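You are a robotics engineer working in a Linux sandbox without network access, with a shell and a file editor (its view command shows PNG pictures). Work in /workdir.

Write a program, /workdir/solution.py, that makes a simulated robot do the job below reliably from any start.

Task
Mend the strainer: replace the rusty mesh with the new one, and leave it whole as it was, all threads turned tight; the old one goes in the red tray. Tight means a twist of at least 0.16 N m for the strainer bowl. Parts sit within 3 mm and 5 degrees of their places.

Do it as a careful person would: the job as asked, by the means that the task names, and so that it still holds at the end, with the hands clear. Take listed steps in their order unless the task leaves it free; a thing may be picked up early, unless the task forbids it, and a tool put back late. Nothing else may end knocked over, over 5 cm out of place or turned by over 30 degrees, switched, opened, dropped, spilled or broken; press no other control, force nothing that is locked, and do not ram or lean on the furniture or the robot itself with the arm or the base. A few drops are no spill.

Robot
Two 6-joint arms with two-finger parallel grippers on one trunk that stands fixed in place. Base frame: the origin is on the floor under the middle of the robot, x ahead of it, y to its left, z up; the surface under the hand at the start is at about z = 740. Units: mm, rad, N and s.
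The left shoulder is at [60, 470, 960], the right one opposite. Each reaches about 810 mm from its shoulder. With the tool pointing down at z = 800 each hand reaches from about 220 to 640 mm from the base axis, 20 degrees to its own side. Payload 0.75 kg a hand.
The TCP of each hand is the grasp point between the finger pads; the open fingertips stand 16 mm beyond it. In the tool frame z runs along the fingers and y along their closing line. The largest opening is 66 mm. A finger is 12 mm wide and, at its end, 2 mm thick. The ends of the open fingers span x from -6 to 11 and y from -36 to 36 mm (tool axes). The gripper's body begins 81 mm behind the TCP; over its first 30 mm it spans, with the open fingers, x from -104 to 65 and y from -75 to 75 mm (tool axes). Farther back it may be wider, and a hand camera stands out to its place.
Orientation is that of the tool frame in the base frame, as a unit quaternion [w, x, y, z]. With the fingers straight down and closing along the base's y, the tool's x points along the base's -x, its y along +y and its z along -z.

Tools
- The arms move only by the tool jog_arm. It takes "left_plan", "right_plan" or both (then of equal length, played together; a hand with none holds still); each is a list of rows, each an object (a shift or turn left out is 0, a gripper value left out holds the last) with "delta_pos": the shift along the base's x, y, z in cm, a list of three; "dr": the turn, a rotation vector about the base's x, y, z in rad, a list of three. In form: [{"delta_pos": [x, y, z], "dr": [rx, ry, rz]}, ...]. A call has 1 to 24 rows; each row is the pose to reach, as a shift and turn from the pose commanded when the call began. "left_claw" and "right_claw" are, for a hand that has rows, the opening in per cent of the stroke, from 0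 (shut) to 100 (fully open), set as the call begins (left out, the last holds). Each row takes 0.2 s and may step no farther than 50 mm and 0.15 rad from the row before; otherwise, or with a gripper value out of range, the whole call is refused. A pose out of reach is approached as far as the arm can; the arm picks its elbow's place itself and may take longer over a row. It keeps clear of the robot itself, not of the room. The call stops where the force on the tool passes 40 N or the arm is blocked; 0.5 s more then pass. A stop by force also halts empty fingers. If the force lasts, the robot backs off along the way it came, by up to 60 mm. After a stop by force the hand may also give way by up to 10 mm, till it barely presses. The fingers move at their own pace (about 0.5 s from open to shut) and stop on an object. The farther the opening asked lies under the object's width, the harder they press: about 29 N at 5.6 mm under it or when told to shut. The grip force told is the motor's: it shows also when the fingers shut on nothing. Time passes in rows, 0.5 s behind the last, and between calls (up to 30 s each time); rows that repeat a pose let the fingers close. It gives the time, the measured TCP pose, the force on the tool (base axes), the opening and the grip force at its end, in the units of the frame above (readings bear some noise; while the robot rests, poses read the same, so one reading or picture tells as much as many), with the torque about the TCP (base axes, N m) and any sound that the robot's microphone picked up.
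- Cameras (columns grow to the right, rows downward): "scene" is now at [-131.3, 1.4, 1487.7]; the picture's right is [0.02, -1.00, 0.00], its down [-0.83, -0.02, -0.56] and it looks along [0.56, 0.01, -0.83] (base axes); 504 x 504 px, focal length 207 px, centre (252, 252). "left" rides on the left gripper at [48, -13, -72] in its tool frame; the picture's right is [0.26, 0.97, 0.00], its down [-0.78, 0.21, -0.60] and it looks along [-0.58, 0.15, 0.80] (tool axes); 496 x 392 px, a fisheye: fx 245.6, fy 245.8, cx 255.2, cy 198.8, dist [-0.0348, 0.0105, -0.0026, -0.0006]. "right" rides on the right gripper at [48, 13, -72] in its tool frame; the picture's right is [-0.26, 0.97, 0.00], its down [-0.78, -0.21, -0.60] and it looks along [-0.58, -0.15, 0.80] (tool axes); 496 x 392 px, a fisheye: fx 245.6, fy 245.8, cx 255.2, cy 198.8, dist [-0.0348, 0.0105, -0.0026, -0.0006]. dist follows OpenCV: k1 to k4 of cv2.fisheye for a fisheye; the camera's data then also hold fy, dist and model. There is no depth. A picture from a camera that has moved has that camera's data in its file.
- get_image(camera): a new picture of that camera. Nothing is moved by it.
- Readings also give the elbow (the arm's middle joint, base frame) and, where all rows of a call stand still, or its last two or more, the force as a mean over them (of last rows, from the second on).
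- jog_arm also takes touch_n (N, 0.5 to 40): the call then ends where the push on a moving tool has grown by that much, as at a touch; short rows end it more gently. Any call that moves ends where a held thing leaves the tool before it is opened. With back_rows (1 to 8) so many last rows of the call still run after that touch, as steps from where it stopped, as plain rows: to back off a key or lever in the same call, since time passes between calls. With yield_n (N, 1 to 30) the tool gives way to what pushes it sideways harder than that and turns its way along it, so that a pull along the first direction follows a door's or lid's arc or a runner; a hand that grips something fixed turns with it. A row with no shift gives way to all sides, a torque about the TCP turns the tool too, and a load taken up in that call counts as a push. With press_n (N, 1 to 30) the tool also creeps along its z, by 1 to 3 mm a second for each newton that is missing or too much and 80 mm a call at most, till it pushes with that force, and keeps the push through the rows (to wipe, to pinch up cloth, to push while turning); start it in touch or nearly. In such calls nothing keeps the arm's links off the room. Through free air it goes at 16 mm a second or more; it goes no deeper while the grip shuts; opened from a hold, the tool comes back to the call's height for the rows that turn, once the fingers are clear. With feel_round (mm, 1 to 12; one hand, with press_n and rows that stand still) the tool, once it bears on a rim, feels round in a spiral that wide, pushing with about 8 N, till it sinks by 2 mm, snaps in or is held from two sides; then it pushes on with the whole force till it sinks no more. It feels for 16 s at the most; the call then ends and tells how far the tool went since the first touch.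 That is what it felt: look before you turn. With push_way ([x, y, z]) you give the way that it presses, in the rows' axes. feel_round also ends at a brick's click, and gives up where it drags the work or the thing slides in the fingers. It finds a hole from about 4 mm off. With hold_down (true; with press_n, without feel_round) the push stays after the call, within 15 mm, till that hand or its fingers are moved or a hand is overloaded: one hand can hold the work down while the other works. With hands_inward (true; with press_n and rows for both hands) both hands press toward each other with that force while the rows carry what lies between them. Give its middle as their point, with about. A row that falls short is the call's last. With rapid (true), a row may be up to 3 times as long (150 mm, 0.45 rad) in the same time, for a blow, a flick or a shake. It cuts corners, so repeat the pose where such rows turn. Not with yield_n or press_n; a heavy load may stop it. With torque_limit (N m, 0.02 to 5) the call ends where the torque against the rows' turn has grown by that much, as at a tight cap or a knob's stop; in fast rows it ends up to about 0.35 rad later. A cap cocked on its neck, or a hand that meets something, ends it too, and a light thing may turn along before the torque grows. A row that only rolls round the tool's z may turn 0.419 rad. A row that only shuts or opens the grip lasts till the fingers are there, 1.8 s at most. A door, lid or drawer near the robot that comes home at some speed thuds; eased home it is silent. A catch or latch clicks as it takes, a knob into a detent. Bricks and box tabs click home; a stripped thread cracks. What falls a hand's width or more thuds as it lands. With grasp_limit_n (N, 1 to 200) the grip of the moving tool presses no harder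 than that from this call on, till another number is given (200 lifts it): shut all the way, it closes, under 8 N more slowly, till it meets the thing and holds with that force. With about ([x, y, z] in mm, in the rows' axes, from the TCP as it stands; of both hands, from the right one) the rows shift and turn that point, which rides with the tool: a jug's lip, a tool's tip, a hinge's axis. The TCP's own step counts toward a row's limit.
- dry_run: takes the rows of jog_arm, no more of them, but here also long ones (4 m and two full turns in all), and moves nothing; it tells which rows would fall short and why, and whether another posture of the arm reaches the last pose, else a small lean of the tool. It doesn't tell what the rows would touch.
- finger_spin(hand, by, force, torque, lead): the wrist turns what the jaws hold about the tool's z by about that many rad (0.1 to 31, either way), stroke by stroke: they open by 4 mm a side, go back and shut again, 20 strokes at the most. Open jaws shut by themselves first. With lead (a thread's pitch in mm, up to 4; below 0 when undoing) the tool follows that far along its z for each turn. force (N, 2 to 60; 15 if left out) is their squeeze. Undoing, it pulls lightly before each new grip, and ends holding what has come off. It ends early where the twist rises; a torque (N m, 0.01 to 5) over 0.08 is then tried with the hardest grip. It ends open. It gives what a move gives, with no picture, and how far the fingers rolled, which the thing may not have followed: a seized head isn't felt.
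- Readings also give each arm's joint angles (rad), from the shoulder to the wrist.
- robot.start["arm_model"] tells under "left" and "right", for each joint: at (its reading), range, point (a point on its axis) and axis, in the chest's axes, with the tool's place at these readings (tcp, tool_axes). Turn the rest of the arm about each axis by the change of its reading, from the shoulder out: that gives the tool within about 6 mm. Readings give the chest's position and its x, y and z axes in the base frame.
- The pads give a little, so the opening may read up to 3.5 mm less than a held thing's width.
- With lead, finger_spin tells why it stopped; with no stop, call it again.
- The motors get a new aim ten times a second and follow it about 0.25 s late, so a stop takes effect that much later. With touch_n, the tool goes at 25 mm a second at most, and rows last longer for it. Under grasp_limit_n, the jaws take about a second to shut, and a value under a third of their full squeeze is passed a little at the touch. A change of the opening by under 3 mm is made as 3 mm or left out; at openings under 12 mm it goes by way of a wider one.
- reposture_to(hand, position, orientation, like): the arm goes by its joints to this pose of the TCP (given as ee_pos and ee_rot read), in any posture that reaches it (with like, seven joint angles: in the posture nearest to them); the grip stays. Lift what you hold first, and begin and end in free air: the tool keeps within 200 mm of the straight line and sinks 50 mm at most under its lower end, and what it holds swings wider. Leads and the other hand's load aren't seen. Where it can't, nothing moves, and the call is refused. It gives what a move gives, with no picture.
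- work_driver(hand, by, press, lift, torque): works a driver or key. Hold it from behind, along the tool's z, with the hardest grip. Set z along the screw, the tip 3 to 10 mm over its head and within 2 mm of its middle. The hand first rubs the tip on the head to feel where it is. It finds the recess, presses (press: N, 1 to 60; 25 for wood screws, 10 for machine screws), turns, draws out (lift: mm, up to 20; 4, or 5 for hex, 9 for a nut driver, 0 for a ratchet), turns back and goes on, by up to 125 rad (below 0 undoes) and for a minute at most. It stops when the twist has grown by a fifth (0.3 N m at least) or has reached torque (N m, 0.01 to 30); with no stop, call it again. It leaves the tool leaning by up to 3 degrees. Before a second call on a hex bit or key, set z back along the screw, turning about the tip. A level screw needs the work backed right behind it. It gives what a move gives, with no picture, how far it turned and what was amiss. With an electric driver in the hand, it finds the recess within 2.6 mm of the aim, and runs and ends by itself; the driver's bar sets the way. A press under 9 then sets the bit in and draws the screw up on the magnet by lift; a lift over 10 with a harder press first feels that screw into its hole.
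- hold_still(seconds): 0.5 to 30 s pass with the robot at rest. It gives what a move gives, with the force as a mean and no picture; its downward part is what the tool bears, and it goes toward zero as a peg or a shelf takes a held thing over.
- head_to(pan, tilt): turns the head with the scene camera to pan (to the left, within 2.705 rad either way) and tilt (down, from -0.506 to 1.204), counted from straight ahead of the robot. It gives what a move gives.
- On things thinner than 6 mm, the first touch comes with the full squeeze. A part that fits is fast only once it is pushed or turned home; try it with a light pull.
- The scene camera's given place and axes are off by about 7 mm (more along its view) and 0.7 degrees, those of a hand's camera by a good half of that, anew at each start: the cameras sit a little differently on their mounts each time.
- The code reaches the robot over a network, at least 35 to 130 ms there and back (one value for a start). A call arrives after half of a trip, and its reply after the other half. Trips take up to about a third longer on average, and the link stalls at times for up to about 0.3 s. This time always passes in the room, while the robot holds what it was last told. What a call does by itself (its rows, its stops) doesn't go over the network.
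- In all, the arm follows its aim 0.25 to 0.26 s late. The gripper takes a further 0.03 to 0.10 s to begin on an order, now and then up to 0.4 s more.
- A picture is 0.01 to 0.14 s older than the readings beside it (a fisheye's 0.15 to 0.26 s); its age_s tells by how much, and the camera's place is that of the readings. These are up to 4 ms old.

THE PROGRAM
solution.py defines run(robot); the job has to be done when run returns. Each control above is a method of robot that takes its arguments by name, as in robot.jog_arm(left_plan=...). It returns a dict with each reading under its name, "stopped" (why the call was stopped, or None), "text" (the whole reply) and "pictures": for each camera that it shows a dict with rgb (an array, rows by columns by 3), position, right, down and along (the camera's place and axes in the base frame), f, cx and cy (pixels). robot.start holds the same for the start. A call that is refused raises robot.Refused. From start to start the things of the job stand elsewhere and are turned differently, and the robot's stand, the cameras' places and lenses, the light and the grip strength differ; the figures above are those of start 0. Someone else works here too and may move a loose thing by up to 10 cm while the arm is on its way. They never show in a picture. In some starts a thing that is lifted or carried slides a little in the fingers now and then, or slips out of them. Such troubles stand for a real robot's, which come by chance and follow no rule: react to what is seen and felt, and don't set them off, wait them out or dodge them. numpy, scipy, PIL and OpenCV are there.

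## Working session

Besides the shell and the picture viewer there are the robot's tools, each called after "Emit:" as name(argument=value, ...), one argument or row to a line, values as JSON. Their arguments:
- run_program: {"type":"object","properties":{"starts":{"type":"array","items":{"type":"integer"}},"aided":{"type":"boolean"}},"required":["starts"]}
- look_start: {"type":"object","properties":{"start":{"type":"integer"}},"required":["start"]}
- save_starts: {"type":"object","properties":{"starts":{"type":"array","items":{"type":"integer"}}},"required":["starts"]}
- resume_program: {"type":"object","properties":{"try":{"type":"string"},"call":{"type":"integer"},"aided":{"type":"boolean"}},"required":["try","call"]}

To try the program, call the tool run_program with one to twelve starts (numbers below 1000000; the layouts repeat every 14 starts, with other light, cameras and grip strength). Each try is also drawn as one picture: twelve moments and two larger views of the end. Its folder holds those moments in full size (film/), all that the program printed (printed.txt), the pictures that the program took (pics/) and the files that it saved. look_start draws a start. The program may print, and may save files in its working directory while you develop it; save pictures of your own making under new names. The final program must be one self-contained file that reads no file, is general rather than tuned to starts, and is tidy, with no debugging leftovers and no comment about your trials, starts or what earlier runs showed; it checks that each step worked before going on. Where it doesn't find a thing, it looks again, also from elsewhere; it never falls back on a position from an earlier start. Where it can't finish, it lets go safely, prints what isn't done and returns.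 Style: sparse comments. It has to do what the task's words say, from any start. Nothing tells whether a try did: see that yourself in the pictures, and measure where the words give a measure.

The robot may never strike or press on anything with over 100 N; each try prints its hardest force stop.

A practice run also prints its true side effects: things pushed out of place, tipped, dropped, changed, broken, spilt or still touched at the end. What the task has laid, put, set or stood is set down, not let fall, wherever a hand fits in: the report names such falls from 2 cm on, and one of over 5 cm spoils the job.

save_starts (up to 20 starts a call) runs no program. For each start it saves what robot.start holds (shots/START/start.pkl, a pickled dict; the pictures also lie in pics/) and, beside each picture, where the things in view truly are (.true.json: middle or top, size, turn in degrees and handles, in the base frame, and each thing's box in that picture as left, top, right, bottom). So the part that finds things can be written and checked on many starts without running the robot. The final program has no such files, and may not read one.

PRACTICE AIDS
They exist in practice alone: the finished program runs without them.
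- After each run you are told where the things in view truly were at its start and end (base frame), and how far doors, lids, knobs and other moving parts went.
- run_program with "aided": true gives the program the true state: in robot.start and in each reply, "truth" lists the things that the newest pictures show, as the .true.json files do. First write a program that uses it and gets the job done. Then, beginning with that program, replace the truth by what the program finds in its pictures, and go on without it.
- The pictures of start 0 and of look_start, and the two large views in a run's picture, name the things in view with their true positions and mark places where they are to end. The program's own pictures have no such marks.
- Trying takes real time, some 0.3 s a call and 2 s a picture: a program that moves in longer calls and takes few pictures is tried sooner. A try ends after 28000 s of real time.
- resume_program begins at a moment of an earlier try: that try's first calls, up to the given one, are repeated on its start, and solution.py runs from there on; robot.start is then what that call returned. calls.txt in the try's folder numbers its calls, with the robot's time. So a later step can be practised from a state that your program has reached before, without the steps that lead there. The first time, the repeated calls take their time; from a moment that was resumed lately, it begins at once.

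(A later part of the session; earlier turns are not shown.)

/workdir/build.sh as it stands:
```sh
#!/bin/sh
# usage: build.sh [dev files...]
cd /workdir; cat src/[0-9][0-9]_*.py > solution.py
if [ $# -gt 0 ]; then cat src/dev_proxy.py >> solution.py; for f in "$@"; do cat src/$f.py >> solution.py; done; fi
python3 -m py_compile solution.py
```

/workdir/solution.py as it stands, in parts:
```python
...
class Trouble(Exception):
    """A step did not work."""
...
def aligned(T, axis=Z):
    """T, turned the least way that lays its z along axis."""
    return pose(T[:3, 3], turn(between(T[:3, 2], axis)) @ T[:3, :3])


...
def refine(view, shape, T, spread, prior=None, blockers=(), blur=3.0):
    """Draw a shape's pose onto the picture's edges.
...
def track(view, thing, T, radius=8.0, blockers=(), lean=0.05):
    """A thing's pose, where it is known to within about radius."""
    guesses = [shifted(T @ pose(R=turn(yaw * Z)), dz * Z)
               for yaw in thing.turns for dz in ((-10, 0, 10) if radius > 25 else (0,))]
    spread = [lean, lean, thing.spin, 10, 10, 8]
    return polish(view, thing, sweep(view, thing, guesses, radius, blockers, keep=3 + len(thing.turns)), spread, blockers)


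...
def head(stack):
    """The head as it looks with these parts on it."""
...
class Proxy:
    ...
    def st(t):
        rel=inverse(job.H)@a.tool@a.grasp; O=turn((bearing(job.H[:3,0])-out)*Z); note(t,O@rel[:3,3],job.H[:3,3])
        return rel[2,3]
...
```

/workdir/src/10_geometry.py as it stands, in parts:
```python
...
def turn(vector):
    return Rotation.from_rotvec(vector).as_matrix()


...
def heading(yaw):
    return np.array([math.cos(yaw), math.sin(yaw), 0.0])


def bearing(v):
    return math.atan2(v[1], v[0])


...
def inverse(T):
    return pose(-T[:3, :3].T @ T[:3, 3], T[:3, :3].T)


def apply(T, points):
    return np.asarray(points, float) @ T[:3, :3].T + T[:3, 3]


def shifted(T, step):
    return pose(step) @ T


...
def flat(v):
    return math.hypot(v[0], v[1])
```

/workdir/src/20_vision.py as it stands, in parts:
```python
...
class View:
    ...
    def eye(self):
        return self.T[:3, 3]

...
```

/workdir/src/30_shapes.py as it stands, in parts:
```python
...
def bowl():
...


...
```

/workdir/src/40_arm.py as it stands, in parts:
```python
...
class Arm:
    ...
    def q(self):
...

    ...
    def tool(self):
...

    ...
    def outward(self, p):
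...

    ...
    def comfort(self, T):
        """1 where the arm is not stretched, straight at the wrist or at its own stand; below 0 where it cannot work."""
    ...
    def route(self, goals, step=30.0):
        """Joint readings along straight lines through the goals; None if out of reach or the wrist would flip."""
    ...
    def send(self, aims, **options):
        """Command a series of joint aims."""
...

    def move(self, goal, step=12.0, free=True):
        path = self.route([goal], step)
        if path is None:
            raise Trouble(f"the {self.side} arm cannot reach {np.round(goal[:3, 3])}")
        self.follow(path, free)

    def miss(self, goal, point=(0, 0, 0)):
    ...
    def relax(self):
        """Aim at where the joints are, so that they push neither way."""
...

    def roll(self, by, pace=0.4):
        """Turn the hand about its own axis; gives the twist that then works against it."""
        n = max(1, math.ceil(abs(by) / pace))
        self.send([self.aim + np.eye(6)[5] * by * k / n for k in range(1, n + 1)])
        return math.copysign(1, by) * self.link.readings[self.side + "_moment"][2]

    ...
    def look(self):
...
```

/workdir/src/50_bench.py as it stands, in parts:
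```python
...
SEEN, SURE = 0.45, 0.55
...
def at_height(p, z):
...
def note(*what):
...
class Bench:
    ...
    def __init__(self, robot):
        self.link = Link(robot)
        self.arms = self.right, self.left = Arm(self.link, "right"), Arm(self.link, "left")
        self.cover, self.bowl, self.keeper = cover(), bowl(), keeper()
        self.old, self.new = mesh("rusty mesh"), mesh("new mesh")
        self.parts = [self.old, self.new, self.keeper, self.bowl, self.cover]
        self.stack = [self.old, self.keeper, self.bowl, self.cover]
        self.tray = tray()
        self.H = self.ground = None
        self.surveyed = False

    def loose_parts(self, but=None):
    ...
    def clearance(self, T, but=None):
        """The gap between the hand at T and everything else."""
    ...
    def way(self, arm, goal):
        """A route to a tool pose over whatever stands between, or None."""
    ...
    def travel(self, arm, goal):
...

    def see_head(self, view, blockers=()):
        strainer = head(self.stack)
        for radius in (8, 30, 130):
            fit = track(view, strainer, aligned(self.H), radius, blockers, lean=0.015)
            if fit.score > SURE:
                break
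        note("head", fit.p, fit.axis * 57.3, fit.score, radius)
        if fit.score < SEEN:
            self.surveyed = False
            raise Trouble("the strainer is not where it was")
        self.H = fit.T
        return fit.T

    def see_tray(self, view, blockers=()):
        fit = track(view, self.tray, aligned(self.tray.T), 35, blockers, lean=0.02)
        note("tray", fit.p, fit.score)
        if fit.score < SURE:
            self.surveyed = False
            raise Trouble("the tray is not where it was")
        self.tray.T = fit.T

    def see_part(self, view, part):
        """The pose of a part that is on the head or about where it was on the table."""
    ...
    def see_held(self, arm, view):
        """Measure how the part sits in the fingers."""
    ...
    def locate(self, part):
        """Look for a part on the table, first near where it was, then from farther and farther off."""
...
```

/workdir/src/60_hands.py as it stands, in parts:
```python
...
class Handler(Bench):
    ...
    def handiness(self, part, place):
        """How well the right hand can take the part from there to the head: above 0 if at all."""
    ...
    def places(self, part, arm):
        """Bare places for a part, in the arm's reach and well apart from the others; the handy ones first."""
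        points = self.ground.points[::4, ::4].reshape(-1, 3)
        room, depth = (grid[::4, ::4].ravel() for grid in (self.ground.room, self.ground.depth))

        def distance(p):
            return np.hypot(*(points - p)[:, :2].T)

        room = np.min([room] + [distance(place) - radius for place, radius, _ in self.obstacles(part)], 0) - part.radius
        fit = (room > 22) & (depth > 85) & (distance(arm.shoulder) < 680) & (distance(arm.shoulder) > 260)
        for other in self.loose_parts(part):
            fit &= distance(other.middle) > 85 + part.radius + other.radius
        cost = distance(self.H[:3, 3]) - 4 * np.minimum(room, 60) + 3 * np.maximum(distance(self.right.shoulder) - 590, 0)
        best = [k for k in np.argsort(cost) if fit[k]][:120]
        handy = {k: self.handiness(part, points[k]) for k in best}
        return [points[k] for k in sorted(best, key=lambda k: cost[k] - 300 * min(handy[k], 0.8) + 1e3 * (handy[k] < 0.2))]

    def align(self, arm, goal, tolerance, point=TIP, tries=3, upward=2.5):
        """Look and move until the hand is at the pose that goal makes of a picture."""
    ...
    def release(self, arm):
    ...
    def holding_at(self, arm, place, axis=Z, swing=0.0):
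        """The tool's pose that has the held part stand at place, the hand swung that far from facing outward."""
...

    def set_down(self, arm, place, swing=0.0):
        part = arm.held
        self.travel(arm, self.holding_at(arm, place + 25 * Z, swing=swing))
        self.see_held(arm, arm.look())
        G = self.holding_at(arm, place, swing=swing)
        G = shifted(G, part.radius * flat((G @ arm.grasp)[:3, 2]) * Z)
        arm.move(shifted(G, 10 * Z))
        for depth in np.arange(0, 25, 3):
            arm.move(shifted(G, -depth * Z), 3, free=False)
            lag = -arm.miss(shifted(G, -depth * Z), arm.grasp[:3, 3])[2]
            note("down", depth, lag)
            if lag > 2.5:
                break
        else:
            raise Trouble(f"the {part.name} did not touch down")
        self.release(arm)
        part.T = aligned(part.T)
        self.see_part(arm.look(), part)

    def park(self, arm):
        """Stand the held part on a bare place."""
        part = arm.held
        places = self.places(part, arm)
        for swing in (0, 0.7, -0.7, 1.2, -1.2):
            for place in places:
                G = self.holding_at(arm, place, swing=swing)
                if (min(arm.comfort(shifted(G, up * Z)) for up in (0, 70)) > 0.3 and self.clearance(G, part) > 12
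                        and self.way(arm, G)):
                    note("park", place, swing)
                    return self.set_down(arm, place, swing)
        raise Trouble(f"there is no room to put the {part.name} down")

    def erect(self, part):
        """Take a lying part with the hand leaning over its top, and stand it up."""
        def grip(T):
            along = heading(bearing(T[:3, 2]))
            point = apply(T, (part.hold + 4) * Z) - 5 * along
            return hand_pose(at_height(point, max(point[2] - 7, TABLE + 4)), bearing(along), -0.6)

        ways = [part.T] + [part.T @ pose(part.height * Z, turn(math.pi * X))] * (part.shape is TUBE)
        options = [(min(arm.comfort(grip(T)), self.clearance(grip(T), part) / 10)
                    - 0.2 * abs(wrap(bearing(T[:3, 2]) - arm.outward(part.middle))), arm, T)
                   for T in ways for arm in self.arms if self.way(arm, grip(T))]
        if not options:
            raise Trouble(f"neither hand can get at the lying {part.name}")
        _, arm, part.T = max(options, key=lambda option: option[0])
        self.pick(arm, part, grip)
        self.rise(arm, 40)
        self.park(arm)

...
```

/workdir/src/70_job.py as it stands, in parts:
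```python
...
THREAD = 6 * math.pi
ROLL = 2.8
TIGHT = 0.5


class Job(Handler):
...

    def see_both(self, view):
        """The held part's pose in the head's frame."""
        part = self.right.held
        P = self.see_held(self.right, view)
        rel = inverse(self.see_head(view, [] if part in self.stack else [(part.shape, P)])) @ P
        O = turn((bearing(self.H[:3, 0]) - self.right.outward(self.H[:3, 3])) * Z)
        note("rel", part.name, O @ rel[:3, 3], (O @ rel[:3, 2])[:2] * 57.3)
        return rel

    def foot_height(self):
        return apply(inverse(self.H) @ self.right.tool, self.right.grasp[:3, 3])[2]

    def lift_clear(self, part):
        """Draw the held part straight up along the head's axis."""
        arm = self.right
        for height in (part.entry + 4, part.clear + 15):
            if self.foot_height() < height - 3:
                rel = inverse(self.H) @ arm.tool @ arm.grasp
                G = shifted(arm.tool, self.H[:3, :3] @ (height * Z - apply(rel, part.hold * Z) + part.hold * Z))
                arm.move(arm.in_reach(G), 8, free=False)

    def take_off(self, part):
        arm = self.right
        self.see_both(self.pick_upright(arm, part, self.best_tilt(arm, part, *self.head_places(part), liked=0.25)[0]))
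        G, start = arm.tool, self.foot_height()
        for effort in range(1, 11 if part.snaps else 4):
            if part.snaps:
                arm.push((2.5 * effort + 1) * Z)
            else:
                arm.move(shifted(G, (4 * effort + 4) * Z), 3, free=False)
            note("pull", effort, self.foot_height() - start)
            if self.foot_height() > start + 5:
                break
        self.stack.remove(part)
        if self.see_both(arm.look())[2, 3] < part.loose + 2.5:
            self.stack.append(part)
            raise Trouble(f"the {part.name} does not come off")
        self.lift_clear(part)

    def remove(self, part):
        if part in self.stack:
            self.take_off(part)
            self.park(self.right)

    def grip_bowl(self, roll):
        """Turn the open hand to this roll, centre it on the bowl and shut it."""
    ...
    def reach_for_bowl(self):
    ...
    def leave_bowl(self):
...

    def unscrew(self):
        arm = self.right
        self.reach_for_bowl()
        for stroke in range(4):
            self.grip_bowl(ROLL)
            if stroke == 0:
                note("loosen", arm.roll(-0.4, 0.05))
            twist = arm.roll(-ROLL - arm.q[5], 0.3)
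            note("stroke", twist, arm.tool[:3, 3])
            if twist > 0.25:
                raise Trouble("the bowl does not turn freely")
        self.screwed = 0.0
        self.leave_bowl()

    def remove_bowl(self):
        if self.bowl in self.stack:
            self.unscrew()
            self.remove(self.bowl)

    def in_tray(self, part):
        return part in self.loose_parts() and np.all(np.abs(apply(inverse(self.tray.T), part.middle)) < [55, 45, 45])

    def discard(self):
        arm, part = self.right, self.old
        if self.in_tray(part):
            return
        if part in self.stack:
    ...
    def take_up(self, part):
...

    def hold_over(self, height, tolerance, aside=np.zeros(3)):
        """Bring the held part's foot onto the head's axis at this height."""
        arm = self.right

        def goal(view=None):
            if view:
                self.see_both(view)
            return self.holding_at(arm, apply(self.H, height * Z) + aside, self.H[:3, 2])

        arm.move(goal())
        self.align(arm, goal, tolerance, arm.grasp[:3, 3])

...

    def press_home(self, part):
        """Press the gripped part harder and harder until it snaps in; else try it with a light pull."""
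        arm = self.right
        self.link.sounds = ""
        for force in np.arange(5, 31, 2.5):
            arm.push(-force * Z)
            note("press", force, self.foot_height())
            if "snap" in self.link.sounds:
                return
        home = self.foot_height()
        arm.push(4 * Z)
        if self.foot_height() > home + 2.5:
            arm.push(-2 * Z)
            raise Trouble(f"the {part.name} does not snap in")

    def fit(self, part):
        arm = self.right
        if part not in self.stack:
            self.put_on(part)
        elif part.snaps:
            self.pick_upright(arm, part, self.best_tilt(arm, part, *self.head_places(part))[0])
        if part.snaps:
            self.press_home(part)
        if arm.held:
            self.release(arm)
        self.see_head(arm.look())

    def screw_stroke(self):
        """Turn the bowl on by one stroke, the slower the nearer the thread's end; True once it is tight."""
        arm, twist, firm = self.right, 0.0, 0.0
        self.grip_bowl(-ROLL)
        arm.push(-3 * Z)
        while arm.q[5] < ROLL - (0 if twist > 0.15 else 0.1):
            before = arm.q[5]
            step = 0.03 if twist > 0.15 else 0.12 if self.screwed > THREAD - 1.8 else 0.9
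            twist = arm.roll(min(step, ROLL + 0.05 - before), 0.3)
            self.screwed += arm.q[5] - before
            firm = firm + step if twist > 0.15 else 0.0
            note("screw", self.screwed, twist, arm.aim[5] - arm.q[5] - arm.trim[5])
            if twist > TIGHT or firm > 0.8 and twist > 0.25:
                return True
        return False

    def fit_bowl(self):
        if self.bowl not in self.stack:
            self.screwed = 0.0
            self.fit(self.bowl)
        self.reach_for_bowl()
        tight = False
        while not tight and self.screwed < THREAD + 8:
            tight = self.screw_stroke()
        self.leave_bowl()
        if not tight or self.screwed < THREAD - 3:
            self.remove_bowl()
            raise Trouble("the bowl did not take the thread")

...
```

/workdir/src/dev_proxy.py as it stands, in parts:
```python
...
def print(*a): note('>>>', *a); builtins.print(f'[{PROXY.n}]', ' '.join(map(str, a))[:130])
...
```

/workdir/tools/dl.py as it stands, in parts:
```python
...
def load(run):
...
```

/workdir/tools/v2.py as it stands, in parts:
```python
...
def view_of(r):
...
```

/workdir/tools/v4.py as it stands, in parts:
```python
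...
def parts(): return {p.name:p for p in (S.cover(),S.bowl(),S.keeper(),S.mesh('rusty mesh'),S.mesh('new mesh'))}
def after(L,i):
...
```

```bash
cd /workdir && grep -E 'TRUE|=====' runs/025_start7/notes.txt | cut -c1-110; awk -F'[][ ]' '$2>=660 && $2<=690' runs/025_start7/notes.txt | cut -c1-100
```

```text
[0 0s] ===== finding the strainer
[4 7s] TRUE (strainer head (493.0 -66 799.0) -149.0 0)
[4 7s] ===== sighting it with the left hand
[13 26s] TRUE (strainer head (493.0 -66 799.0) -149.0 0)
[13 26s] ===== sighting it with the right hand
[23 47s] TRUE (strainer head (493.0 -66 799.0) -149.0 0)
[23 47s] ===== fetching the new mesh
[49 89s] TRUE (strainer head (493.0 -66 799.0) -149.0 0)
[49 89s] ===== taking off the cover
[78 132s] TRUE (strainer head (492.0 -66 799.0) -148.0 0)
[78 132s] ===== taking off the bowl
[161 260s] TRUE (strainer head (479.0 -71 799.0) -144.0 0)
[161 260s] ===== taking off the keeper
[183 290s] TRUE (strainer head (479.0 -71 799.0) -144.0 0)
[183 290s] ===== putting the rusty mesh in the tray
[208 327s] TRUE (strainer head (479.0 -71 799.0) -144.0 0)
[208 327s] ===== putting on the new mesh
[264 390s] TRUE (strainer head (479.0 -71 799.0) -144.0 0)
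[264 390s] ===== pressing on the keeper
[519 680s] TRUE (strainer head (479.0 -71 799.0) -144.0 0)
[519 680s] ===== screwing on the bowl
[644 826s] TRUE (strainer head (478.0 -71 799.0) -144.0 0)
[644 826s] ===== pressing on the cover
[705 896s] TRUE (strainer head (478.0 -71 799.0) -144.0 0)
[705 896s] ===== checking the work
[712 908s] TRUE (strainer head (478.0 -71 799.0) -144.0 0)
[712 908s] ===== end
[662 847s] held [ 35.5   0.1 117.1] [-17.1  -0.1 -54.7] 0.714
[662 847s] head [482.5 -77.1 735.3] [-0.3  0.5 57.3] 0.785 8
[662 847s] rel cover [ -3.3  -0.8 163.8] [0.4 0.3]
[662 847s] align [ 1.2  4.2 -0.8] 0.402
[664 849s] held [ 35.4   0.  117.1] [-17.   -0.  -54.7] 0.707
[664 849s] head [483.2 -77.4 736.7] [-0.6  0.8 57.3] 0.81 8
[664 849s] rel cover [  1.2   1.8 166.1] [-0.2  0.6]
[664 849s] align [-1.4  0.2 -3.1] 0.543
[666 851s] held [ 35.6   0.1 117. ] [-17.1  -0.1 -54.7] 0.713
[666 851s] head [483.  -77.5 737. ] [-0.5  0.7 57.3] 0.816 8
[666 851s] rel cover [  0.1   2.6 162. ] [0.3 0.8]
[666 851s] align [ 0.2 -0.   0.9] 0.179
[668 853s] held [ 35.5   0.  116.9] [-17.1  -0.  -54.7] 0.682
[668 853s] head [492.6 -70.1 737.4] [-0.4  0.4 57.3] 0.719 8
[668 853s] rel cover [-13.2   3.1 133.4] [0.4 1. ]
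[668 853s] align [10.9  7.5  3.9] 0.679
[670 856s] held [ 37.7   0.2 116.4] [-18.3  -0.1 -54.3] 0.695
[670 856s] head [493.1 -70.1 736.8] [-0.2 -0.1 57.3] 0.754 8
[670 856s] rel cover [ -3.8   0.1 140.4] [1.1 0.6]
[670 856s] align [ 2.4  2.2 -3.1] 1.4
[672 858s] held [ 40.8   0.2 115.3] [-20.   -0.1 -53.7] 0.713
[672 858s] head [493.3 -70.4 737.3] [-0.  -0.  57.3] 0.794 8
[672 858s] rel cover [ -2.9   1.3 138.9] [1.6 0.2]
[672 858s] align [ 2.9  1.  -1.4] 1.63
[674 860s] held [ 45.1   0.2 113.7] [-22.3  -0.1 -52.8] 0.675
[674 860s] head [493.5 -69.8 737.4] [-0.3  0.  57.3] 0.802 8
[674 860s] rel cover [ -3.6   1.  138.6] [ 2.  -0.4]
[674 860s] align [ 2.6  1.8 -0.9] 2.24
[676 862s] held [ 51.5   0.6 110.6] [-25.7  -0.4 -51.2] 0.703
[676 862s] head [493.6 -70.1 737.7] [-0.   0.1 57.3] 0.832 8
[676 862s] rel cover [ -4.4   1.1 137. ] [ 4.7 -0.8]
[678 865s] held [ 57.3   1.5 107.3] [-28.8  -0.8 -49.5] 0.699
[678 865s] head [493.  -70.3 737.4] [-0.1  0.2 57.3] 0.807 8
[678 865s] rel cover [ -4.6   1.2 136.3] [ 7.6 -1.3]
[680 867s] held [ 61.1   1.7 105. ] [-30.9  -0.9 -48.3] 0.678
[680 867s] head [491.9 -71.2 738. ] [-0.  -0.  57.3] 0.788 8
[680 867s] rel cover [ -3.9   1.5 134.8] [ 9.8 -1.4]
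[682 869s] held [ 63.7   1.3 103.3] [-32.3  -0.7 -47.3] 0.719
[682 869s] head [481.5 -77.6 738.5] [-0.3  0.3 57.3] 0.749 8
[682 869s] rel cover [  8.1  -0.8 137.8] [1.8 0. ]
[682 869s] align [-7.1 -4.3 -0.4] 1.93
[684 872s] held [ 63.6   1.3 103.5] [-32.2  -0.7 -47.4] 0.721
[684 872s] head [480.4 -78.9 738.8] [-0.3  0.3 57.3] 0.728 8
[684 872s] rel cover [  1.    0.8 131.9] [0.3 0.5]
[684 872s] align [-0.9 -0.6  5.4] 0.442
[686 873s] held [ 61.6   1.2 104.8] [-31.1  -0.6 -48.1] 0.702
[686 873s] head [480.9 -78.8 738.8] [-0.3  0.3 57.3] 0.738 8
[686 873s] rel cover [ -0.3   1.  134. ] [-1.   0.6]
[686 873s] align [0.2 0.2 3.3] 1.14
[688 875s] held [ 61.5   1.2 104.7] [-31.1  -0.7 -48.1] 0.716
[688 875s] head [481.2 -78.8 738.9] [-0.2  0.4 57.3] 0.737 8
[688 875s] rel cover [ -0.5   0.5 138.4] [-0.4  0.5]
[688 875s] align [ 0.1  1.1 -1.1] 0.612
[690 878s] held [ 63.6   0.5 109.1] [-30.8  -0.3 -48.3] 0.707
[690 878s] head [481.4 -78.7 738.8] [-0.2  0.4 57.3] 0.758 8
[690 878s] rel cover [  1.6  -0.1 127.6] [-0.5  0.8]
```

```bash
cd /workdir && cat tools/dl.py; python3 - <<'E'
import pickle,numpy as np
np.set_printoptions(precision=3,suppress=True,linewidth=200)
L=pickle.load(open('runs/025_start7/log.pkl','rb'))
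for i in range(661,692):
    n,r=L[i]
    if n=='jog_arm': print(i,r['right_ee_pos'],r['right_joint angles'],r['right_ft_force'],[k for k in r if 'reach' in k or 'short' in k])
E
```

```text
import pickle, sys, cv2, numpy as np
sys.path.insert(0,'/workdir'); 
np.set_printoptions(precision=2, suppress=True, linewidth=200)
def load(run):
    L=pickle.load(open(f'/workdir/runs/{run}/log.pkl','rb'))
    for n,r in L:
        for k,p in (r.get('pictures') or {}).items():
            if p['rgb'].ndim<3: p['rgb']=cv2.imdecode(p['rgb'],cv2.IMREAD_COLOR)
    return L
class Fake:
    def __init__(s,start): s.start=start
661 [476.5, -70.8, 1020.7] [0.775, 0.585, 0.0, 0.876, -0.031, 1.358, 0.005] [8.8, 8.3, 5.3] []
663 [477.5, -66.7, 1024.5] [0.78, 0.599, 0.0, 0.843, -0.037, 1.37, 0.009] [-13.4, -15.3, -7.8] []
665 [476.4, -65.8, 1020.7] [0.785, 0.6, 0.0, 0.852, -0.044, 1.365, 0.012] [-2.7, -2.7, 0.3] []
667 [476.0, -66.1, 992.3] [0.785, 0.59, 0.0, 0.962, -0.047, 1.267, 0.016] [16.0, 16.4, 3.7] []
669 [486.6, -62.1, 999.0] [0.777, 0.635, 0.0, 0.864, -0.04, 1.311, 0.007] [-15.2, -13.8, -5.8] []
671 [487.8, -61.0, 998.0] [0.773, 0.621, 0.0, 0.897, -0.033, 1.269, 0.005] [15.5, 14.4, 5.6] []
673 [488.6, -62.1, 997.9] [0.768, 0.585, 0.0, 0.969, -0.024, 1.197, 0.007] [12.7, 12.4, 5.5] []
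675 [491.9, -60.0, 996.2] [0.766, 0.588, 0.0, 0.976, -0.021, 1.169, 0.005] [1.0, 0.8, 9.5] []
677 [495.7, -57.4, 994.5] [0.764, 0.599, 0.0, 0.962, -0.021, 1.159, 0.005] [-6.4, -6.2, 3.1] []
679 [498.1, -55.0, 993.1] [0.764, 0.611, 0.0, 0.948, -0.021, 1.157, 0.007] [-9.3, -8.2, 1.7] []
681 [482.6, -64.0, 997.8] [0.782, 0.424, 0.0, 1.299, -0.065, 0.826, 0.035] [11.2, 11.2, 5.4] []
683 [472.0, -70.2, 992.2] [0.787, 0.374, 0.0, 1.408, -0.072, 0.744, 0.03] [13.2, 12.3, 0.3] []
685 [469.5, -72.5, 994.2] [0.787, 0.361, 0.0, 1.421, -0.07, 0.742, 0.03] [11.1, 11.3, -0.2] []
687 [471.2, -72.2, 998.7] [0.787, 0.368, 0.0, 1.391, -0.073, 0.778, 0.042] [-9.5, -9.8, -3.5] []
689 [472.7, -70.7, 992.6] [0.787, 0.38, 0.0, 1.391, -0.073, 0.766, 0.044] [1.4, 1.3, 4.6] []
691 [472.6, -70.8, 991.9] [0.787, 0.38, 0.0, 1.393, -0.077, 0.764, 0.045] [10.1, 10.7, 0.4] []
```

```bash
cd /workdir && cat tools/v4.py tools/v2.py && ./build.sh none && python3 tools/v4.py 025_start7 1.0 666 668 676 682
```

```text
"""pictures with the program's beliefs drawn: head (green), held (red). usage: v4.py run zoom idx..."""
import sys,time; sys.path.insert(0,'/workdir/tools')
from dl import *; from lib import mont,label,dots
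from v2 import view_of
import solution as S
def parts(): return {p.name:p for p in (S.cover(),S.bowl(),S.keeper(),S.mesh('rusty mesh'),S.mesh('new mesh'))}
def after(L,i):
    for n,r in L[i+1:]:
        if '_arm' in r: return r['_arm']
if __name__=='__main__':
    L=load(sys.argv[1]); z=float(sys.argv[2]); ims=[]; P=parts()
    for i in map(int,sys.argv[3:]):
        v,p,a=view_of(L[i][1]); b=after(L,i) or a
        im=cv2.resize(p['rgb'],None,fx=z,fy=z,interpolation=cv2.INTER_CUBIC)
        if not __import__('os').environ.get('RAW'):
            dots(im,v.outline(S.head([P[n] for n in a['stack']]).shape,b['H'])[1],(0,255,0),z,.6)
            if a['held'] and b['grasp'] is not None: dots(im,v.outline(P[a['held']].shape,a['tool']@b['grasp'])[1],(255,0,0),z,.6)
        c=v.project(S.apply(a['tool'],[3,0,30]))*z; x=int(np.clip(c[0]-248,0,im.shape[1]-496)); y=int(np.clip(c[1]-260,0,im.shape[0]-392))
        ims.append(label(im[y:y+392,x:x+496].copy(),i))
    mont(ims,3 if len(ims) in (3,5,6,9) else min(4,len(ims)))
import sys,time; sys.path.insert(0,'/workdir/tools')
from dl import *; from lib import mont,label,dots
import solution as S
def view_of(r):
    cam=list(r['pictures'])[0]; p=r['pictures'][cam]; a=r['_arm']
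    v=S.View(p,a['tool']@a['mount']); S.mask_fingers(v,a['tool'],a['width']); return v,p,a
if __name__=='__main__':
    L=load(sys.argv[1]); ims=[]
    for i in map(int,sys.argv[2:]):
        v,p,a=view_of(L[i][1]); th=S.mesh('m'); post=a['tool'][:3,3]
        t=time.time()
        for ex in (0,1):
            f=S.search(v,th,lambda q:(q[:,0]>200)&(np.hypot(*(q-post[:2]).T)<280)&(np.hypot(*(q-[382,210]).T)>ex*90))
            print(i,ex,f.p,f.axis,'%.2f'%f.score,'%.1fs'%(time.time()-t))
            im=p['rgb'].copy(); dots(im,v.outline(th.shape,f.T)[1],(255,0,0),1); ims.append(label(im,i))
    mont(ims,4)
```

View /tmp/m.png

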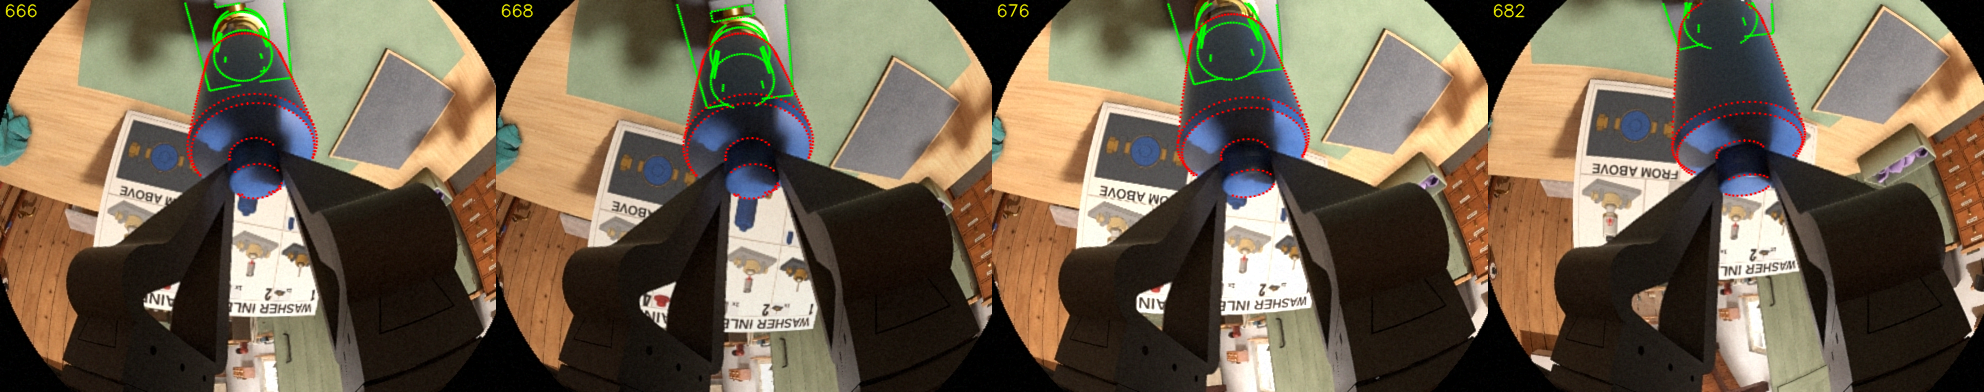

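```bash
cd /workdir && awk -F'[][ ]' '$2>=78 && $2<=150' runs/025_start7/notes.txt | cut -c1-100
```

```text
[78 132s] cover [ 531.4 -237.8  741.7] [-0.5  0.3 57.3] 0.738 0.678
[78 132s] TRUE (strainer head (492.0 -66 799.0) -148.0 0)
[78 132s] ===== taking off the bowl
[81 136s] head [496.9 -71.5 737.6] [-0.5  0.4 57.3] 0.792 8
[81 136s] align [  0.8   1.  -13.3] 0.282
[83 139s] head [496.8 -72.  737.2] [-0.4  0.4 57.3] 0.757 8
[83 139s] align [0.7 3.3 1.9] 0.465
[87 145s] head [494.2 -73.9 739.3] [ 0.1  0.4 57.3] 0.713 8
[87 145s] align [-2.3 -3.5  5.7] 0.17
[89 147s] head [494.6 -75.1 739.2] [-0.4  0.5 57.3] 0.666 8
[89 147s] align [2.2 2.7 4.7] 0.623
[91 149s] head [493.8 -74.3 741. ] [ 0.1  0.5 57.3] 0.714 8
[91 149s] align [-1.4 -0.9  0.6] 0.202
[93 151s] head [493.8 -74.7 740.6] [-0.   0.6 57.3] 0.686 8
[93 151s] align [ 0.4 -0.7  1.9] 0.0612
[96 157s] loosen 0.2
[97 161s] stroke 0.11 [487.3 -78.3 855.8]
[100 166s] head [489.8 -79.  740.8] [ 0.1  0.4 57.3] 0.708 8
[100 166s] align [-1.6 -3.8  1.5] 0.302
[102 168s] head [490.  -78.7 741.3] [-0.   0.3 57.3] 0.71 8
[102 168s] align [0.7 1.  2.7] 0.189
[105 176s] stroke 0.05 [487.9 -78.7 857.8]
[108 180s] head [488.7 -79.4 741.3] [-0.2 -0.2 57.3] 0.704 8
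[108 180s] align [-0.6 -1.5  2. ] 0.1
[110 182s] head [488.4 -79.6 741.4] [-0.1 -0.1 57.3] 0.702 8
[110 182s] align [-1.7 -1.7 -1.1] 0.531
[112 184s] head [488.7 -79.6 741.3] [-0.2 -0.2 57.3] 0.717 8
[112 184s] align [ 0.8  0.7 -0.1] 0.164
[115 191s] stroke 0.07 [482.9 -80.2 860.7]
[118 196s] head [484.9 -80.8 740.4] [-0.4 -0.2 57.3] 0.684 8
[118 196s] align [-3.7 -1.  -1.1] 0.0859
[120 198s] head [485.3 -82.1 738.7] [-0.4  0.9 57.3] 0.681 8
[120 198s] align [ 0.7  1.3 -1.9] 0.188
[123 205s] stroke 0.04 [482.9 -78.2 863.5]
[130 215s] head [480.5 -78.1 742.3] [ 1.5  0.4 57.3] 0.64 8
[130 215s] align [-0.6  3.6 -7.2] 2.15
[132 217s] head [482.9 -78.4 737.5] [-0.2  0.8 57.3] 0.689 8
[132 217s] align [ -1.2   1.3 -10.3] 1.24
[134 221s] head [480.1 -79.6 741.6] [ 1.7  0.1 57.3] 0.554 30
[134 221s] align [ 0.9 -3.3  1.6] 2.03
[136 223s] head [481.4 -79.8 739.8] [ 0.7  1.  57.3] 0.582 8
[136 223s] align [-0.2  1.8 -0.8] 1.36
[138 225s] head [480.  -79.4 741.8] [ 1.8  0.2 57.3] 0.559 8
[138 225s] align [ 0.3 -1.6  1.5] 1.18
[140 227s] head [482.4 -79.2 739. ] [-0.7  0.8 57.3] 0.573 8
[140 227s] align [-2.4  2.6 -1. ] 2.38
[142 229s] head [481.6 -78.2 738.7] [ 0.7 -0.5 57.3] 0.558 8
[142 229s] align [ 2.6 -2.1  3.3] 1.83
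[144 231s] gripped 48.2
[145 231s] held [11.9  0.3 61.2] [-13.4  -2.6 -55.7] 0.497
[145 231s] held [11.9  0.4 61.1] [-13.4  -2.7 -55.6] 0.498
[145 231s] head [481.  -79.1 740.5] [ 0.2  0.4 57.3] 0.609 8
[145 231s] rel bowl [ 1.7  1.3 55. ] [ 0.  -1.7]
[146 234s] pull 1 4.1
[147 236s] pull 2 10.1
[148 236s] held [ 9.7  0.1 58. ] [ -9.7  -1.9 -56.4] 0.498
[148 236s] head [481.3 -79.5 739.1] [-0.2  1.1 57.3] 0.729 8
[148 236s] rel bowl [ 2.5  1.8 70. ] [-3.5 -0.9]
[149 240s] park [ 330. -180.  740.] 0
```

```bash
cd /workdir
python3 - <<'E'
import re
p='src/50_bench.py'; s=open(p).read()
old=s[s.index("    def see_head("):s.index("    def see_tray(")]
new='''    def see_head(self, view, blockers=()):
        """The head's pose; it counts as moved only where the picture shows that clearly."""
        strainer, T = head(self.stack), aligned(self.H)
        fit = refine(view, strainer.shape, T, [0.015, 0.015, 0.03, 2, 2, 2], blockers=blockers)
        for radius in (8, 30, 130):
            moved = track(view, strainer, T, radius, blockers, lean=0.015)
            if moved.weakest > fit.weakest + 0.06 and moved.score > fit.score:
                fit = moved
            if fit.score > SURE:
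                break
        note("head", fit.p, fit.axis * 57.3, fit.score, fit.weakest, radius, fit is moved)
        if fit.score < SEEN:
            self.surveyed = False
            raise Trouble("the strainer is not where it was")
        self.H = fit.T
        return fit.T

'''
s=s.replace(old,new); open(p,'w').write(s)
E
./build.sh none; cat > tools/v6.py <<'E'
"""replay head fits over a run: tight prior vs sweep"""
import sys,time; sys.path.insert(0,'/workdir/tools')
from dl import *; from v2 import view_of; from v4 import parts, after
import solution as S
L=load(sys.argv[1]); P=parts(); lo,hi=int(sys.argv[2]),int(sys.argv[3]); H=None
for i,(n,r) in enumerate(L):
    if '_arm' not in r or not lo<=i<=hi: continue
    a=r['_arm']; b=after(L,i)
    if b is None or np.allclose(a['H'],b['H']): continue
    v,p,a=view_of(r); st=S.head([P[n] for n in a['stack']])
    bl=[(P[a['held']].shape,a['tool']@b['grasp'])] if a['held'] and a['held'] not in a['stack'] else []
    T=S.aligned(a['H'] if H is None else H)
    f=S.refine(v,st.shape,T,[.015,.015,.03,2,2,2],blockers=bl); m=S.track(v,st,T,8,bl,lean=.015)
    use=m.weakest>f.weakest+.06 and m.score>f.score
    H=(m if use else f).T
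    if np.linalg.norm(f.p-m.p)>1.5 or use: print(i,a['held'],f.p,'%.2f %.2f'%(f.score,f.weakest),m.p-f.p,'%.2f %.2f'%(m.score,m.weakest),'USE' if use else '')
E
python3 tools/v6.py 025_start7 50 712
```

```text
67 cover [495.1 -72.9 742. ] 0.81 0.76 [ 0.9 -0.6 -3.6] 0.81 0.77 
87 None [494.9 -74.7 737.7] 0.65 0.63 [-0.7  0.8  1.7] 0.71 0.68 
100 None [489.5 -80.4 737.7] 0.64 0.56 [0.3 1.5 3.1] 0.71 0.68 USE
118 None [484.4 -81.4 741.2] 0.57 0.50 [ 0.6  0.6 -0.8] 0.69 0.66 USE
120 None [484.7 -80.9 741.2] 0.68 0.66 [ 0.6 -1.1 -2.6] 0.68 0.63 
132 None [481.  -78.4 741.9] 0.64 0.62 [ 0.9 -0.5 -2.8] 0.66 0.63 
134 None [480.6 -79.4 741.7] 0.58 0.54 [-0.2  0.8 -2.3] 0.54 0.54 
138 None [481.8 -79.  739.7] 0.55 0.55 [-1.8 -0.3  2.2] 0.56 0.55 
140 None [481.6 -79.2 740.1] 0.53 0.53 [-1.1 -0.3  1.1] 0.55 0.51 
547 bowl [481.9 -79.1 738.9] 0.77 0.70 [-1.2  0.5  3.1] 0.77 0.68 
553 None [482.  -78.2 738.9] 0.68 0.66 [-1.2  0.1  3. ] 0.69 0.65 
556 None [481.3 -77.1 741. ] 0.67 0.65 [-0.8 -0.6  2.3] 0.72 0.69 
560 None [479.7 -79.  739.5] 0.63 0.62 [ 0.3 -0.7  2.5] 0.63 0.62 
562 None [479.6 -79.4 739.7] 0.64 0.59 [ 0.1 -0.4  2.3] 0.65 0.64 
564 None [480.1 -79.7 739.6] 0.64 0.61 [ 0.5 -0.6  1.3] 0.64 0.61 
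566 None [479.1 -80.  739.6] 0.64 0.58 [ 0.5 -0.4  5. ] 0.64 0.60 
579 None [479.5 -79.5 740. ] 0.66 0.62 [ 0.1 -0.6  1.9] 0.67 0.62 
581 None [479.2 -79.3 740.5] 0.66 0.63 [-0.1 -0.5  1.9] 0.65 0.61 
662 cover [480.9 -77.2 741.8] 0.76 0.72 [ 1.6  0.2 -6.6] 0.78 0.75 
664 cover [482.5 -77.4 740.3] 0.77 0.75 [ 0.7 -0.  -3.5] 0.81 0.78 
666 cover [482.8 -77.3 739.2] 0.80 0.78 [ 0.3 -0.1 -2.1] 0.82 0.77 
668 cover [482.2 -77.7 738.4] 0.82 0.75 [10.4  7.6 -1. ] 0.72 0.66 
674 cover [482.3 -77.8 738.3] 0.81 0.68 [11.1  8.  -0.7] 0.80 0.68 
676 cover [482.3 -78.1 738.4] 0.78 0.65 [11.3  8.  -0.6] 0.83 0.65 
678 cover [482.2 -77.9 738.3] 0.78 0.55 [10.8  7.6 -0.9] 0.81 0.51 
684 cover [481.4 -78.1 738.5] 0.71 0.23 [-1.  -0.8  0.3] 0.72 0.32 USE
696 cover [481.2 -79.4 739.3] 0.81 0.64 [3.3 3.8 3.8] 0.79 0.40 
```

```bash
cd /workdir && python3 - <<'E'
p='src/50_bench.py'; s=open(p).read()
s=s.replace("[0.015, 0.015, 0.03, 2, 2, 2], blockers=blockers)","[0.015, 0.015, 0.03, 2, 2, 3], blockers=blockers, blur=5)")
s=s.replace("""        self.H = self.ground = None
""","""        self.H = self.ground = None
        self.shunned = []
""")
open(p,'w').write(s)

p='src/60_hands.py'; s=open(p).read()
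s=s.replace("""        cost = distance(self.H[:3, 3]) - 4""","""        for place in self.shunned:
            fit &= distance(place) > 50
        cost = distance(self.H[:3, 3]) - 4""")
s=s.replace("""        best = [k for k in np.argsort(cost) if fit[k]][:120]
        handy = {k: self.handiness(part, points[k]) for k in best}
        return [points[k] for k in sorted(best, key=lambda k: cost[k] - 300 * min(handy[k], 0.8) + 1e3 * (handy[k] < 0.2))]
""","""        found = [k for k in np.argsort(cost) if fit[k]]
        handy = np.zeros(len(points))
        handy[found[:120]] = [self.handiness(part, points[k]) for k in found[:120]]
        cost += 1e3 * (handy < 0.2) - 300 * np.minimum(handy, 0.8)
        return [points[k] for k in sorted(found, key=cost.__getitem__)]
""")
old=s[s.index("    def set_down("):s.index("    def erect(")]
new='''    def set_down(self, arm, place, swing=0.0):
        part = arm.held
        self.travel(arm, self.holding_at(arm, place + 25 * Z, swing=swing))
        self.see_held(arm, arm.look())
        G = self.holding_at(arm, place, swing=swing)
        G = shifted(G, part.radius * flat((G @ arm.grasp)[:3, 2]) * Z)
        arm.move(shifted(G, 12 * Z))
        lag = max(0, -arm.miss(shifted(G, 12 * Z), arm.grasp[:3, 3])[2])
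        for depth in np.arange(0, 25, 3):
            arm.move(shifted(G, -depth * Z), 4, free=False)
            before, lag = lag, -arm.miss(shifted(G, -depth * Z), arm.grasp[:3, 3])[2]
            note("down", depth, lag)
            if lag > max(2.5, before + 1):
                break
        if lag < 2.5 or lag > depth + 12:
            self.shunned.append(place)
            raise Trouble(f"the {part.name} did not touch down")
        self.release(arm)
        part.T = aligned(part.T)
        self.see_part(arm.look(), part)

    def park(self, arm):
        """Stand the held part on a bare place."""
        part = arm.held
        places = self.places(part, arm)
        for least in (0.75, 0.3):
            for swing in (0, 0.7, -0.7, 1.2, -1.2):
                for place in places:
                    G = self.holding_at(arm, place, swing=swing)
                    if (all(arm.comfort(shifted(G, up * Z)) > least for up in (0, 35, 70))
                            and self.clearance(G, part) > 12 and self.way(arm, G)):
                        note("park", place, swing, least)
                        return self.set_down(arm, place, swing)
        raise Trouble(f"there is no room to put the {part.name} down")

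'''
s=s.replace(old,new)
s=s.replace("""            if lag > max(2.5, before + 1):
                break
        if lag < 2.5 or lag > depth + 12:""","""            if lag > max(2.5, before + 1):
                break
        if not 2.5 < lag < depth + 12:""")
open(p,'w').write(s)

p='src/70_job.py'; s=open(p).read()
old=s[s.index("    def see_both("):s.index("    def foot_height(")]
new='''    def see_both(self, view):
        """The held part's pose in the head's frame."""
        part = self.right.held
        P = self.see_held(self.right, view)
        rel = inverse(self.see_head(view, [] if part in self.stack else [(part.shape, P)])) @ P
        O = turn((bearing(self.H[:3, 0]) - self.right.outward(self.H[:3, 3])) * Z)
        note("rel", part.name, O @ rel[:3, 3], (O @ rel[:3, 2])[:2] * 57.3)
        return rel

    def count_as_on(self, part):
        """Note that the part now rests loosely on the head."""
        self.stack.append(part)
        part.level = part.loose
        if part is self.bowl:
            self.screwed = 0.0

    def count_turn(self, by):
        self.screwed = max(0.0, self.screwed + by)
        self.bowl.level = np.interp(self.screwed, [0, THREAD], [self.bowl.loose, self.bowl.seat])

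'''
s=s.replace(old,new)
old=s[s.index("            if self.foot_height() > start + 5:"):s.index("    def remove(self")]
new='''            if self.foot_height() > start + 5:
                break
        else:
            arm.relax()
            if part is self.bowl:
                self.count_turn(1.0)
            raise Trouble(f"the {part.name} does not come off")
        self.stack.remove(part)
        self.see_both(arm.look())
        self.lift_clear(part)

'''
s=s.replace(old,new)
old=s[s.index("    def unscrew("):s.index("    def in_tray(")]
new='''    def unscrew(self):
        arm = self.right
        self.reach_for_bowl()
        to_go = self.screwed + 3
        while to_go > 0:
            self.grip_bowl(ROLL)
            before = arm.q[5]
            twist = arm.roll(-0.4, 0.05)
            note("loosen", twist)
            if twist < LOOSE:
                twist = arm.roll(-ROLL - arm.q[5], 0.3, torque_limit=LOOSE)
            note("stroke", twist, arm.tool[:3, 3])
            self.count_turn(arm.q[5] - before)
            to_go += arm.q[5] - before
            if twist > 0.25 and self.screwed > 0:
                raise Trouble("the bowl does not turn freely")
            if twist > 0.25:
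                break
        self.leave_bowl()

    def remove_bowl(self):
        if self.bowl in self.stack and self.screwed > 0:
            self.unscrew()
        self.remove(self.bowl)

'''
s=s.replace(old,new)
s=s.replace("TIGHT = 0.5\n","LOOSE, TIGHT = 0.42, 0.5\n")
old=s[s.index("    def hold_over("):s.index("    def press_home(")]
new='''    def hold_over(self, height, tolerance):
        """Bring the held part's foot onto the head's axis at this height."""
        arm = self.right

        def goal(view=None):
            if view:
                self.see_both(view)
            return self.holding_at(arm, apply(self.H, height * Z), self.H[:3, 2])

        arm.move(goal())
        self.align(arm, goal, tolerance, arm.grasp[:3, 3])

    def work_down(self, goal, below, radii):
        """Move the held part to goal, and circle there wider and wider until its foot is below a height."""
        arm = self.right
        for radius in radii:
            circle = [shifted(goal, radius * heading(k * math.pi / 5)) for k in range(11 if radius else 0)]
            arm.move(*circle, goal, step=6, free=False)
            note("work", radius, self.foot_height(), below)
            if self.foot_height() < below:
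                return True
        return False

    def put_on(self, part):
        arm = self.right
        self.take_up(part)
        self.travel(arm, self.holding_at(arm, apply(self.H, (part.clear + 20) * Z)))
        self.hold_over(part.clear + 12, 2.5)
        for _ in range(3):
            self.hold_over(part.entry + 5, 1.3)
            goal = self.holding_at(arm, apply(self.H, (part.entry - 5) * Z), self.H[:3, 2])
            if self.work_down(goal, max(part.entry - 2.3, part.loose + 2.5), (0, 2, 3.5, 5)):
                break
            self.see_both(arm.look())
        else:
            raise Trouble(f"the {part.name} does not go on")
        for beyond in (3, 5, 7):
            rel = self.see_both(arm.look())
            step = at_height(-apply(rel, part.hold * Z), part.loose - beyond - rel[2, 3])
            if self.work_down(shifted(arm.tool, self.H[:3, :3] @ step), part.loose + 2, (0, 2)):
                return self.count_as_on(part)
        raise Trouble(f"the {part.name} does not go down to its seat")

'''
s=s.replace(old,new)
s=s.replace("""            self.press_home(part)
        if arm.held:""","""            self.press_home(part)
            part.level = part.seat
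        if arm.held:""")
s=s.replace("""            self.screwed += arm.q[5] - before
""","""            self.count_turn(arm.q[5] - before)
""")
s=s.replace("""        if self.bowl not in self.stack:
            self.screwed = 0.0
            self.fit(self.bowl)""","""        if self.bowl not in self.stack:
            self.fit(self.bowl)""")
s=s.replace("""                    self.stack.append(part)
                else:
                    self.locate(part)""","""                    self.count_as_on(part)
                else:
                    self.locate(part)""")
open(p,'w').write(s)

p='src/40_arm.py'; s=open(p).read()
s=s.replace('''    def move(self, goal, step=12.0, free=True):
        path = self.route([goal], step)
        if path is None:
            raise Trouble(f"the {self.side} arm cannot reach {np.round(goal[:3, 3])}")''','''    def move(self, *goals, step=12.0, free=True):
        path = self.route(goals, step)
        if path is None:
            raise Trouble(f"the {self.side} arm cannot reach {np.round(goals[-1][:3, 3])}")''')
s=s.replace('''    def roll(self, by, pace=0.4):
        """Turn the hand about its own axis; gives the twist that then works against it."""
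        n = max(1, math.ceil(abs(by) / pace))
        self.send([self.aim + np.eye(6)[5] * by * k / n for k in range(1, n + 1)])''','''    def roll(self, by, pace=0.4, **options):
        """Turn the hand about its own axis; gives the twist that then works against it."""
        n = max(1, math.ceil(abs(by) / pace))
        self.send([self.aim + np.eye(6)[5] * by * k / n for k in range(1, n + 1)], **options)''')
open(p,'w').write(s)
E
grep -n "\.move(" src/[0-9]*.py | grep -E ", [0-9]+(,|\))"
```

```text
src/60_hands.py:91:        arm.move(arm.in_reach(shifted(arm.tool, by * Z)), 15, free)
src/60_hands.py:117:            arm.move(shifted(G, -depth * Z), 4, free=False)
src/70_job.py:45:                arm.move(arm.in_reach(G), 8, free=False)
src/70_job.py:55:                arm.move(shifted(G, (4 * effort + 4) * Z), 3, free=False)
```

```bash
cd /workdir && sed -i 's/by \* Z)), 15, free)/by * Z)), step=15, free=free)/; s/-depth \* Z), 4, free=False)/-depth * Z), step=4, free=False)/' src/60_hands.py && sed -i 's/arm.in_reach(G), 8, free=False)/arm.in_reach(G), step=8, free=False)/; s/+ 4) \* Z), 3, free=False)/+ 4) * Z), step=3, free=False)/' src/70_job.py && python3 - <<'E'
p='src/70_job.py'; s=open(p).read()
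old=s[s.index("    def unscrew("):s.index("    def remove_bowl(")]
new='''    def undo_stroke(self, gently):
        """Turn the bowl back by one stroke; gives the turn, or 0 if the bowl resists."""
        arm = self.right
        self.grip_bowl(ROLL)
        before = arm.q[5]
        try:
            if gently and arm.roll(-0.45, 0.05) > STIFF:
                return 0.0
            arm.roll(-ROLL - arm.q[5], 0.3, torque_limit=STIFF)
        except Stopped:
            return 0.0
        finally:
            self.count_turn(arm.q[5] - before)
        return before - arm.q[5]

    def unscrew(self):
        self.reach_for_bowl()
        needed, done = self.screwed + 3, 0.0
        while done < needed:
            turned = self.undo_stroke(gently=not done)
            note("stroke", turned, self.link.readings["right_moment"][2])
            if not turned:
                break
            done += turned
        self.leave_bowl()

'''
s=s.replace(old,new).replace("LOOSE, TIGHT = 0.42, 0.5","STIFF, TIGHT = 0.42, 0.5")
open(p,'w').write(s)
E
./build.sh none
```

```text
(no output)
```

Emit:
run_program(
  starts=[3,1],
  aided=true,
)

```text
start 3: the program ran to its end; ended at 894 s after 630 calls; force stops 0; side effects: none; picture: runs/029_start3/film.png
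truly, at the start (base frame, mm): strainer head middle [392.0, -11.0, 799.0], turned -121.0 degrees; new mesh middle [288.0, 210.0, 754.0], turned -82.0 degrees; strainer cover middle [392.0, -11.0, 856.0], turned -121.0 degrees; scrap top [351.0, -342.0, 744.0], turned -57.0 degrees; strainer board middle [438.0, 260.0, 744.0], turned -82.0 degrees; red tray middle [351.0, -342.0, 755.0], turned -57.0 degrees
truly, at the end (base frame, mm): strainer head middle [391.0, -11.0, 799.0], turned -121.0 degrees; new mesh middle [392.0, -11.0, 824.0], turned 175.0 degrees; mesh keeper middle [391.0, -11.0, 859.0], turned -117.0 degrees; strainer bowl middle [391.0, -11.0, 845.0], turned 78.0 degrees; strainer cover middle [506.0, -139.0, 798.0], turned -138.0 degrees; rusty mesh middle [352.0, -343.0, 770.0], turned -152.0 degrees; scrap top [351.0, -342.0, 744.0], turned -57.0 degrees; red tray middle [351.0, -342.0, 755.0], turned -57.0 degrees; strainer board middle [438.0, 260.0, 744.0], turned -82.0 degrees; purple towel middle [611.0, 518.0, 768.0], its own corners [[577.0, 557.0, 775.0], [549.0, 487.0, 803.0], [700.0, 462.0, 786.0], [702.0, 582.0, 757.0]], 19% lying open; green linen box middle [610.0, 520.0, 775.0], turned -90.0 degrees; banded pack of pillowcases middle [378.0, -786.0, 967.0], turned 179.0 degrees; banded pack of pillowcases middle [378.0, -786.0, 932.0], turned -178.0 degrees; banded pack of pillowcases middle [377.0, -786.0, 897.0], turned -178.0 degrees
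[427] While pressing on the cover: the cover does not go down to its seat.
[474] While pressing on the cover: the cover does not go down to its seat.
[517] While pressing on the cover: the cover does not go down to its seat.
[561] While pressing on the cover: the cover does not go down to its seat.
[615] While pressing on the cover: the cover does not go down to its seat.
[630] NOT DONE pressing on the cover

start 1: the program ran to its end; ended at 544 s after 398 calls; force stops 0; side effects: none; picture: runs/029_start1/film.png
truly, at the start (base frame, mm): strainer head middle [497.0, -147.0, 799.0], turned -165.0 degrees; new mesh middle [519.0, 122.0, 774.0], turned 180.0 degrees; strainer cover middle [497.0, -147.0, 856.0], turned -165.0 degrees; scrap top [419.0, -397.0, 744.0], turned -71.0 degrees; red tray middle [419.0, -397.0, 755.0], turned -71.0 degrees; strainer board middle [500.0, 189.0, 744.0], turned -89.0 degrees
truly, at the end (base frame, mm): strainer head middle [497.0, -146.0, 799.0], turned -165.0 degrees; new mesh middle [497.0, -146.0, 824.0], turned 148.0 degrees; strainer cover middle [497.0, -146.0, 856.0], turned -166.0 degrees; rusty mesh middle [419.0, -398.0, 770.0], turned 171.0 degrees; scrap top [420.0, -397.0, 744.0], turned -71.0 degrees; red tray middle [420.0, -397.0, 755.0], turned -71.0 degrees; strainer board middle [500.0, 189.0, 744.0], turned -89.0 degrees; purple towel middle [661.0, 469.0, 768.0], its own corners [[627.0, 508.0, 775.0], [599.0, 437.0, 803.0], [750.0, 413.0, 786.0], [752.0, 533.0, 757.0]], 19% lying open; green linen box middle [660.0, 470.0, 775.0], turned -90.0 degrees
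```

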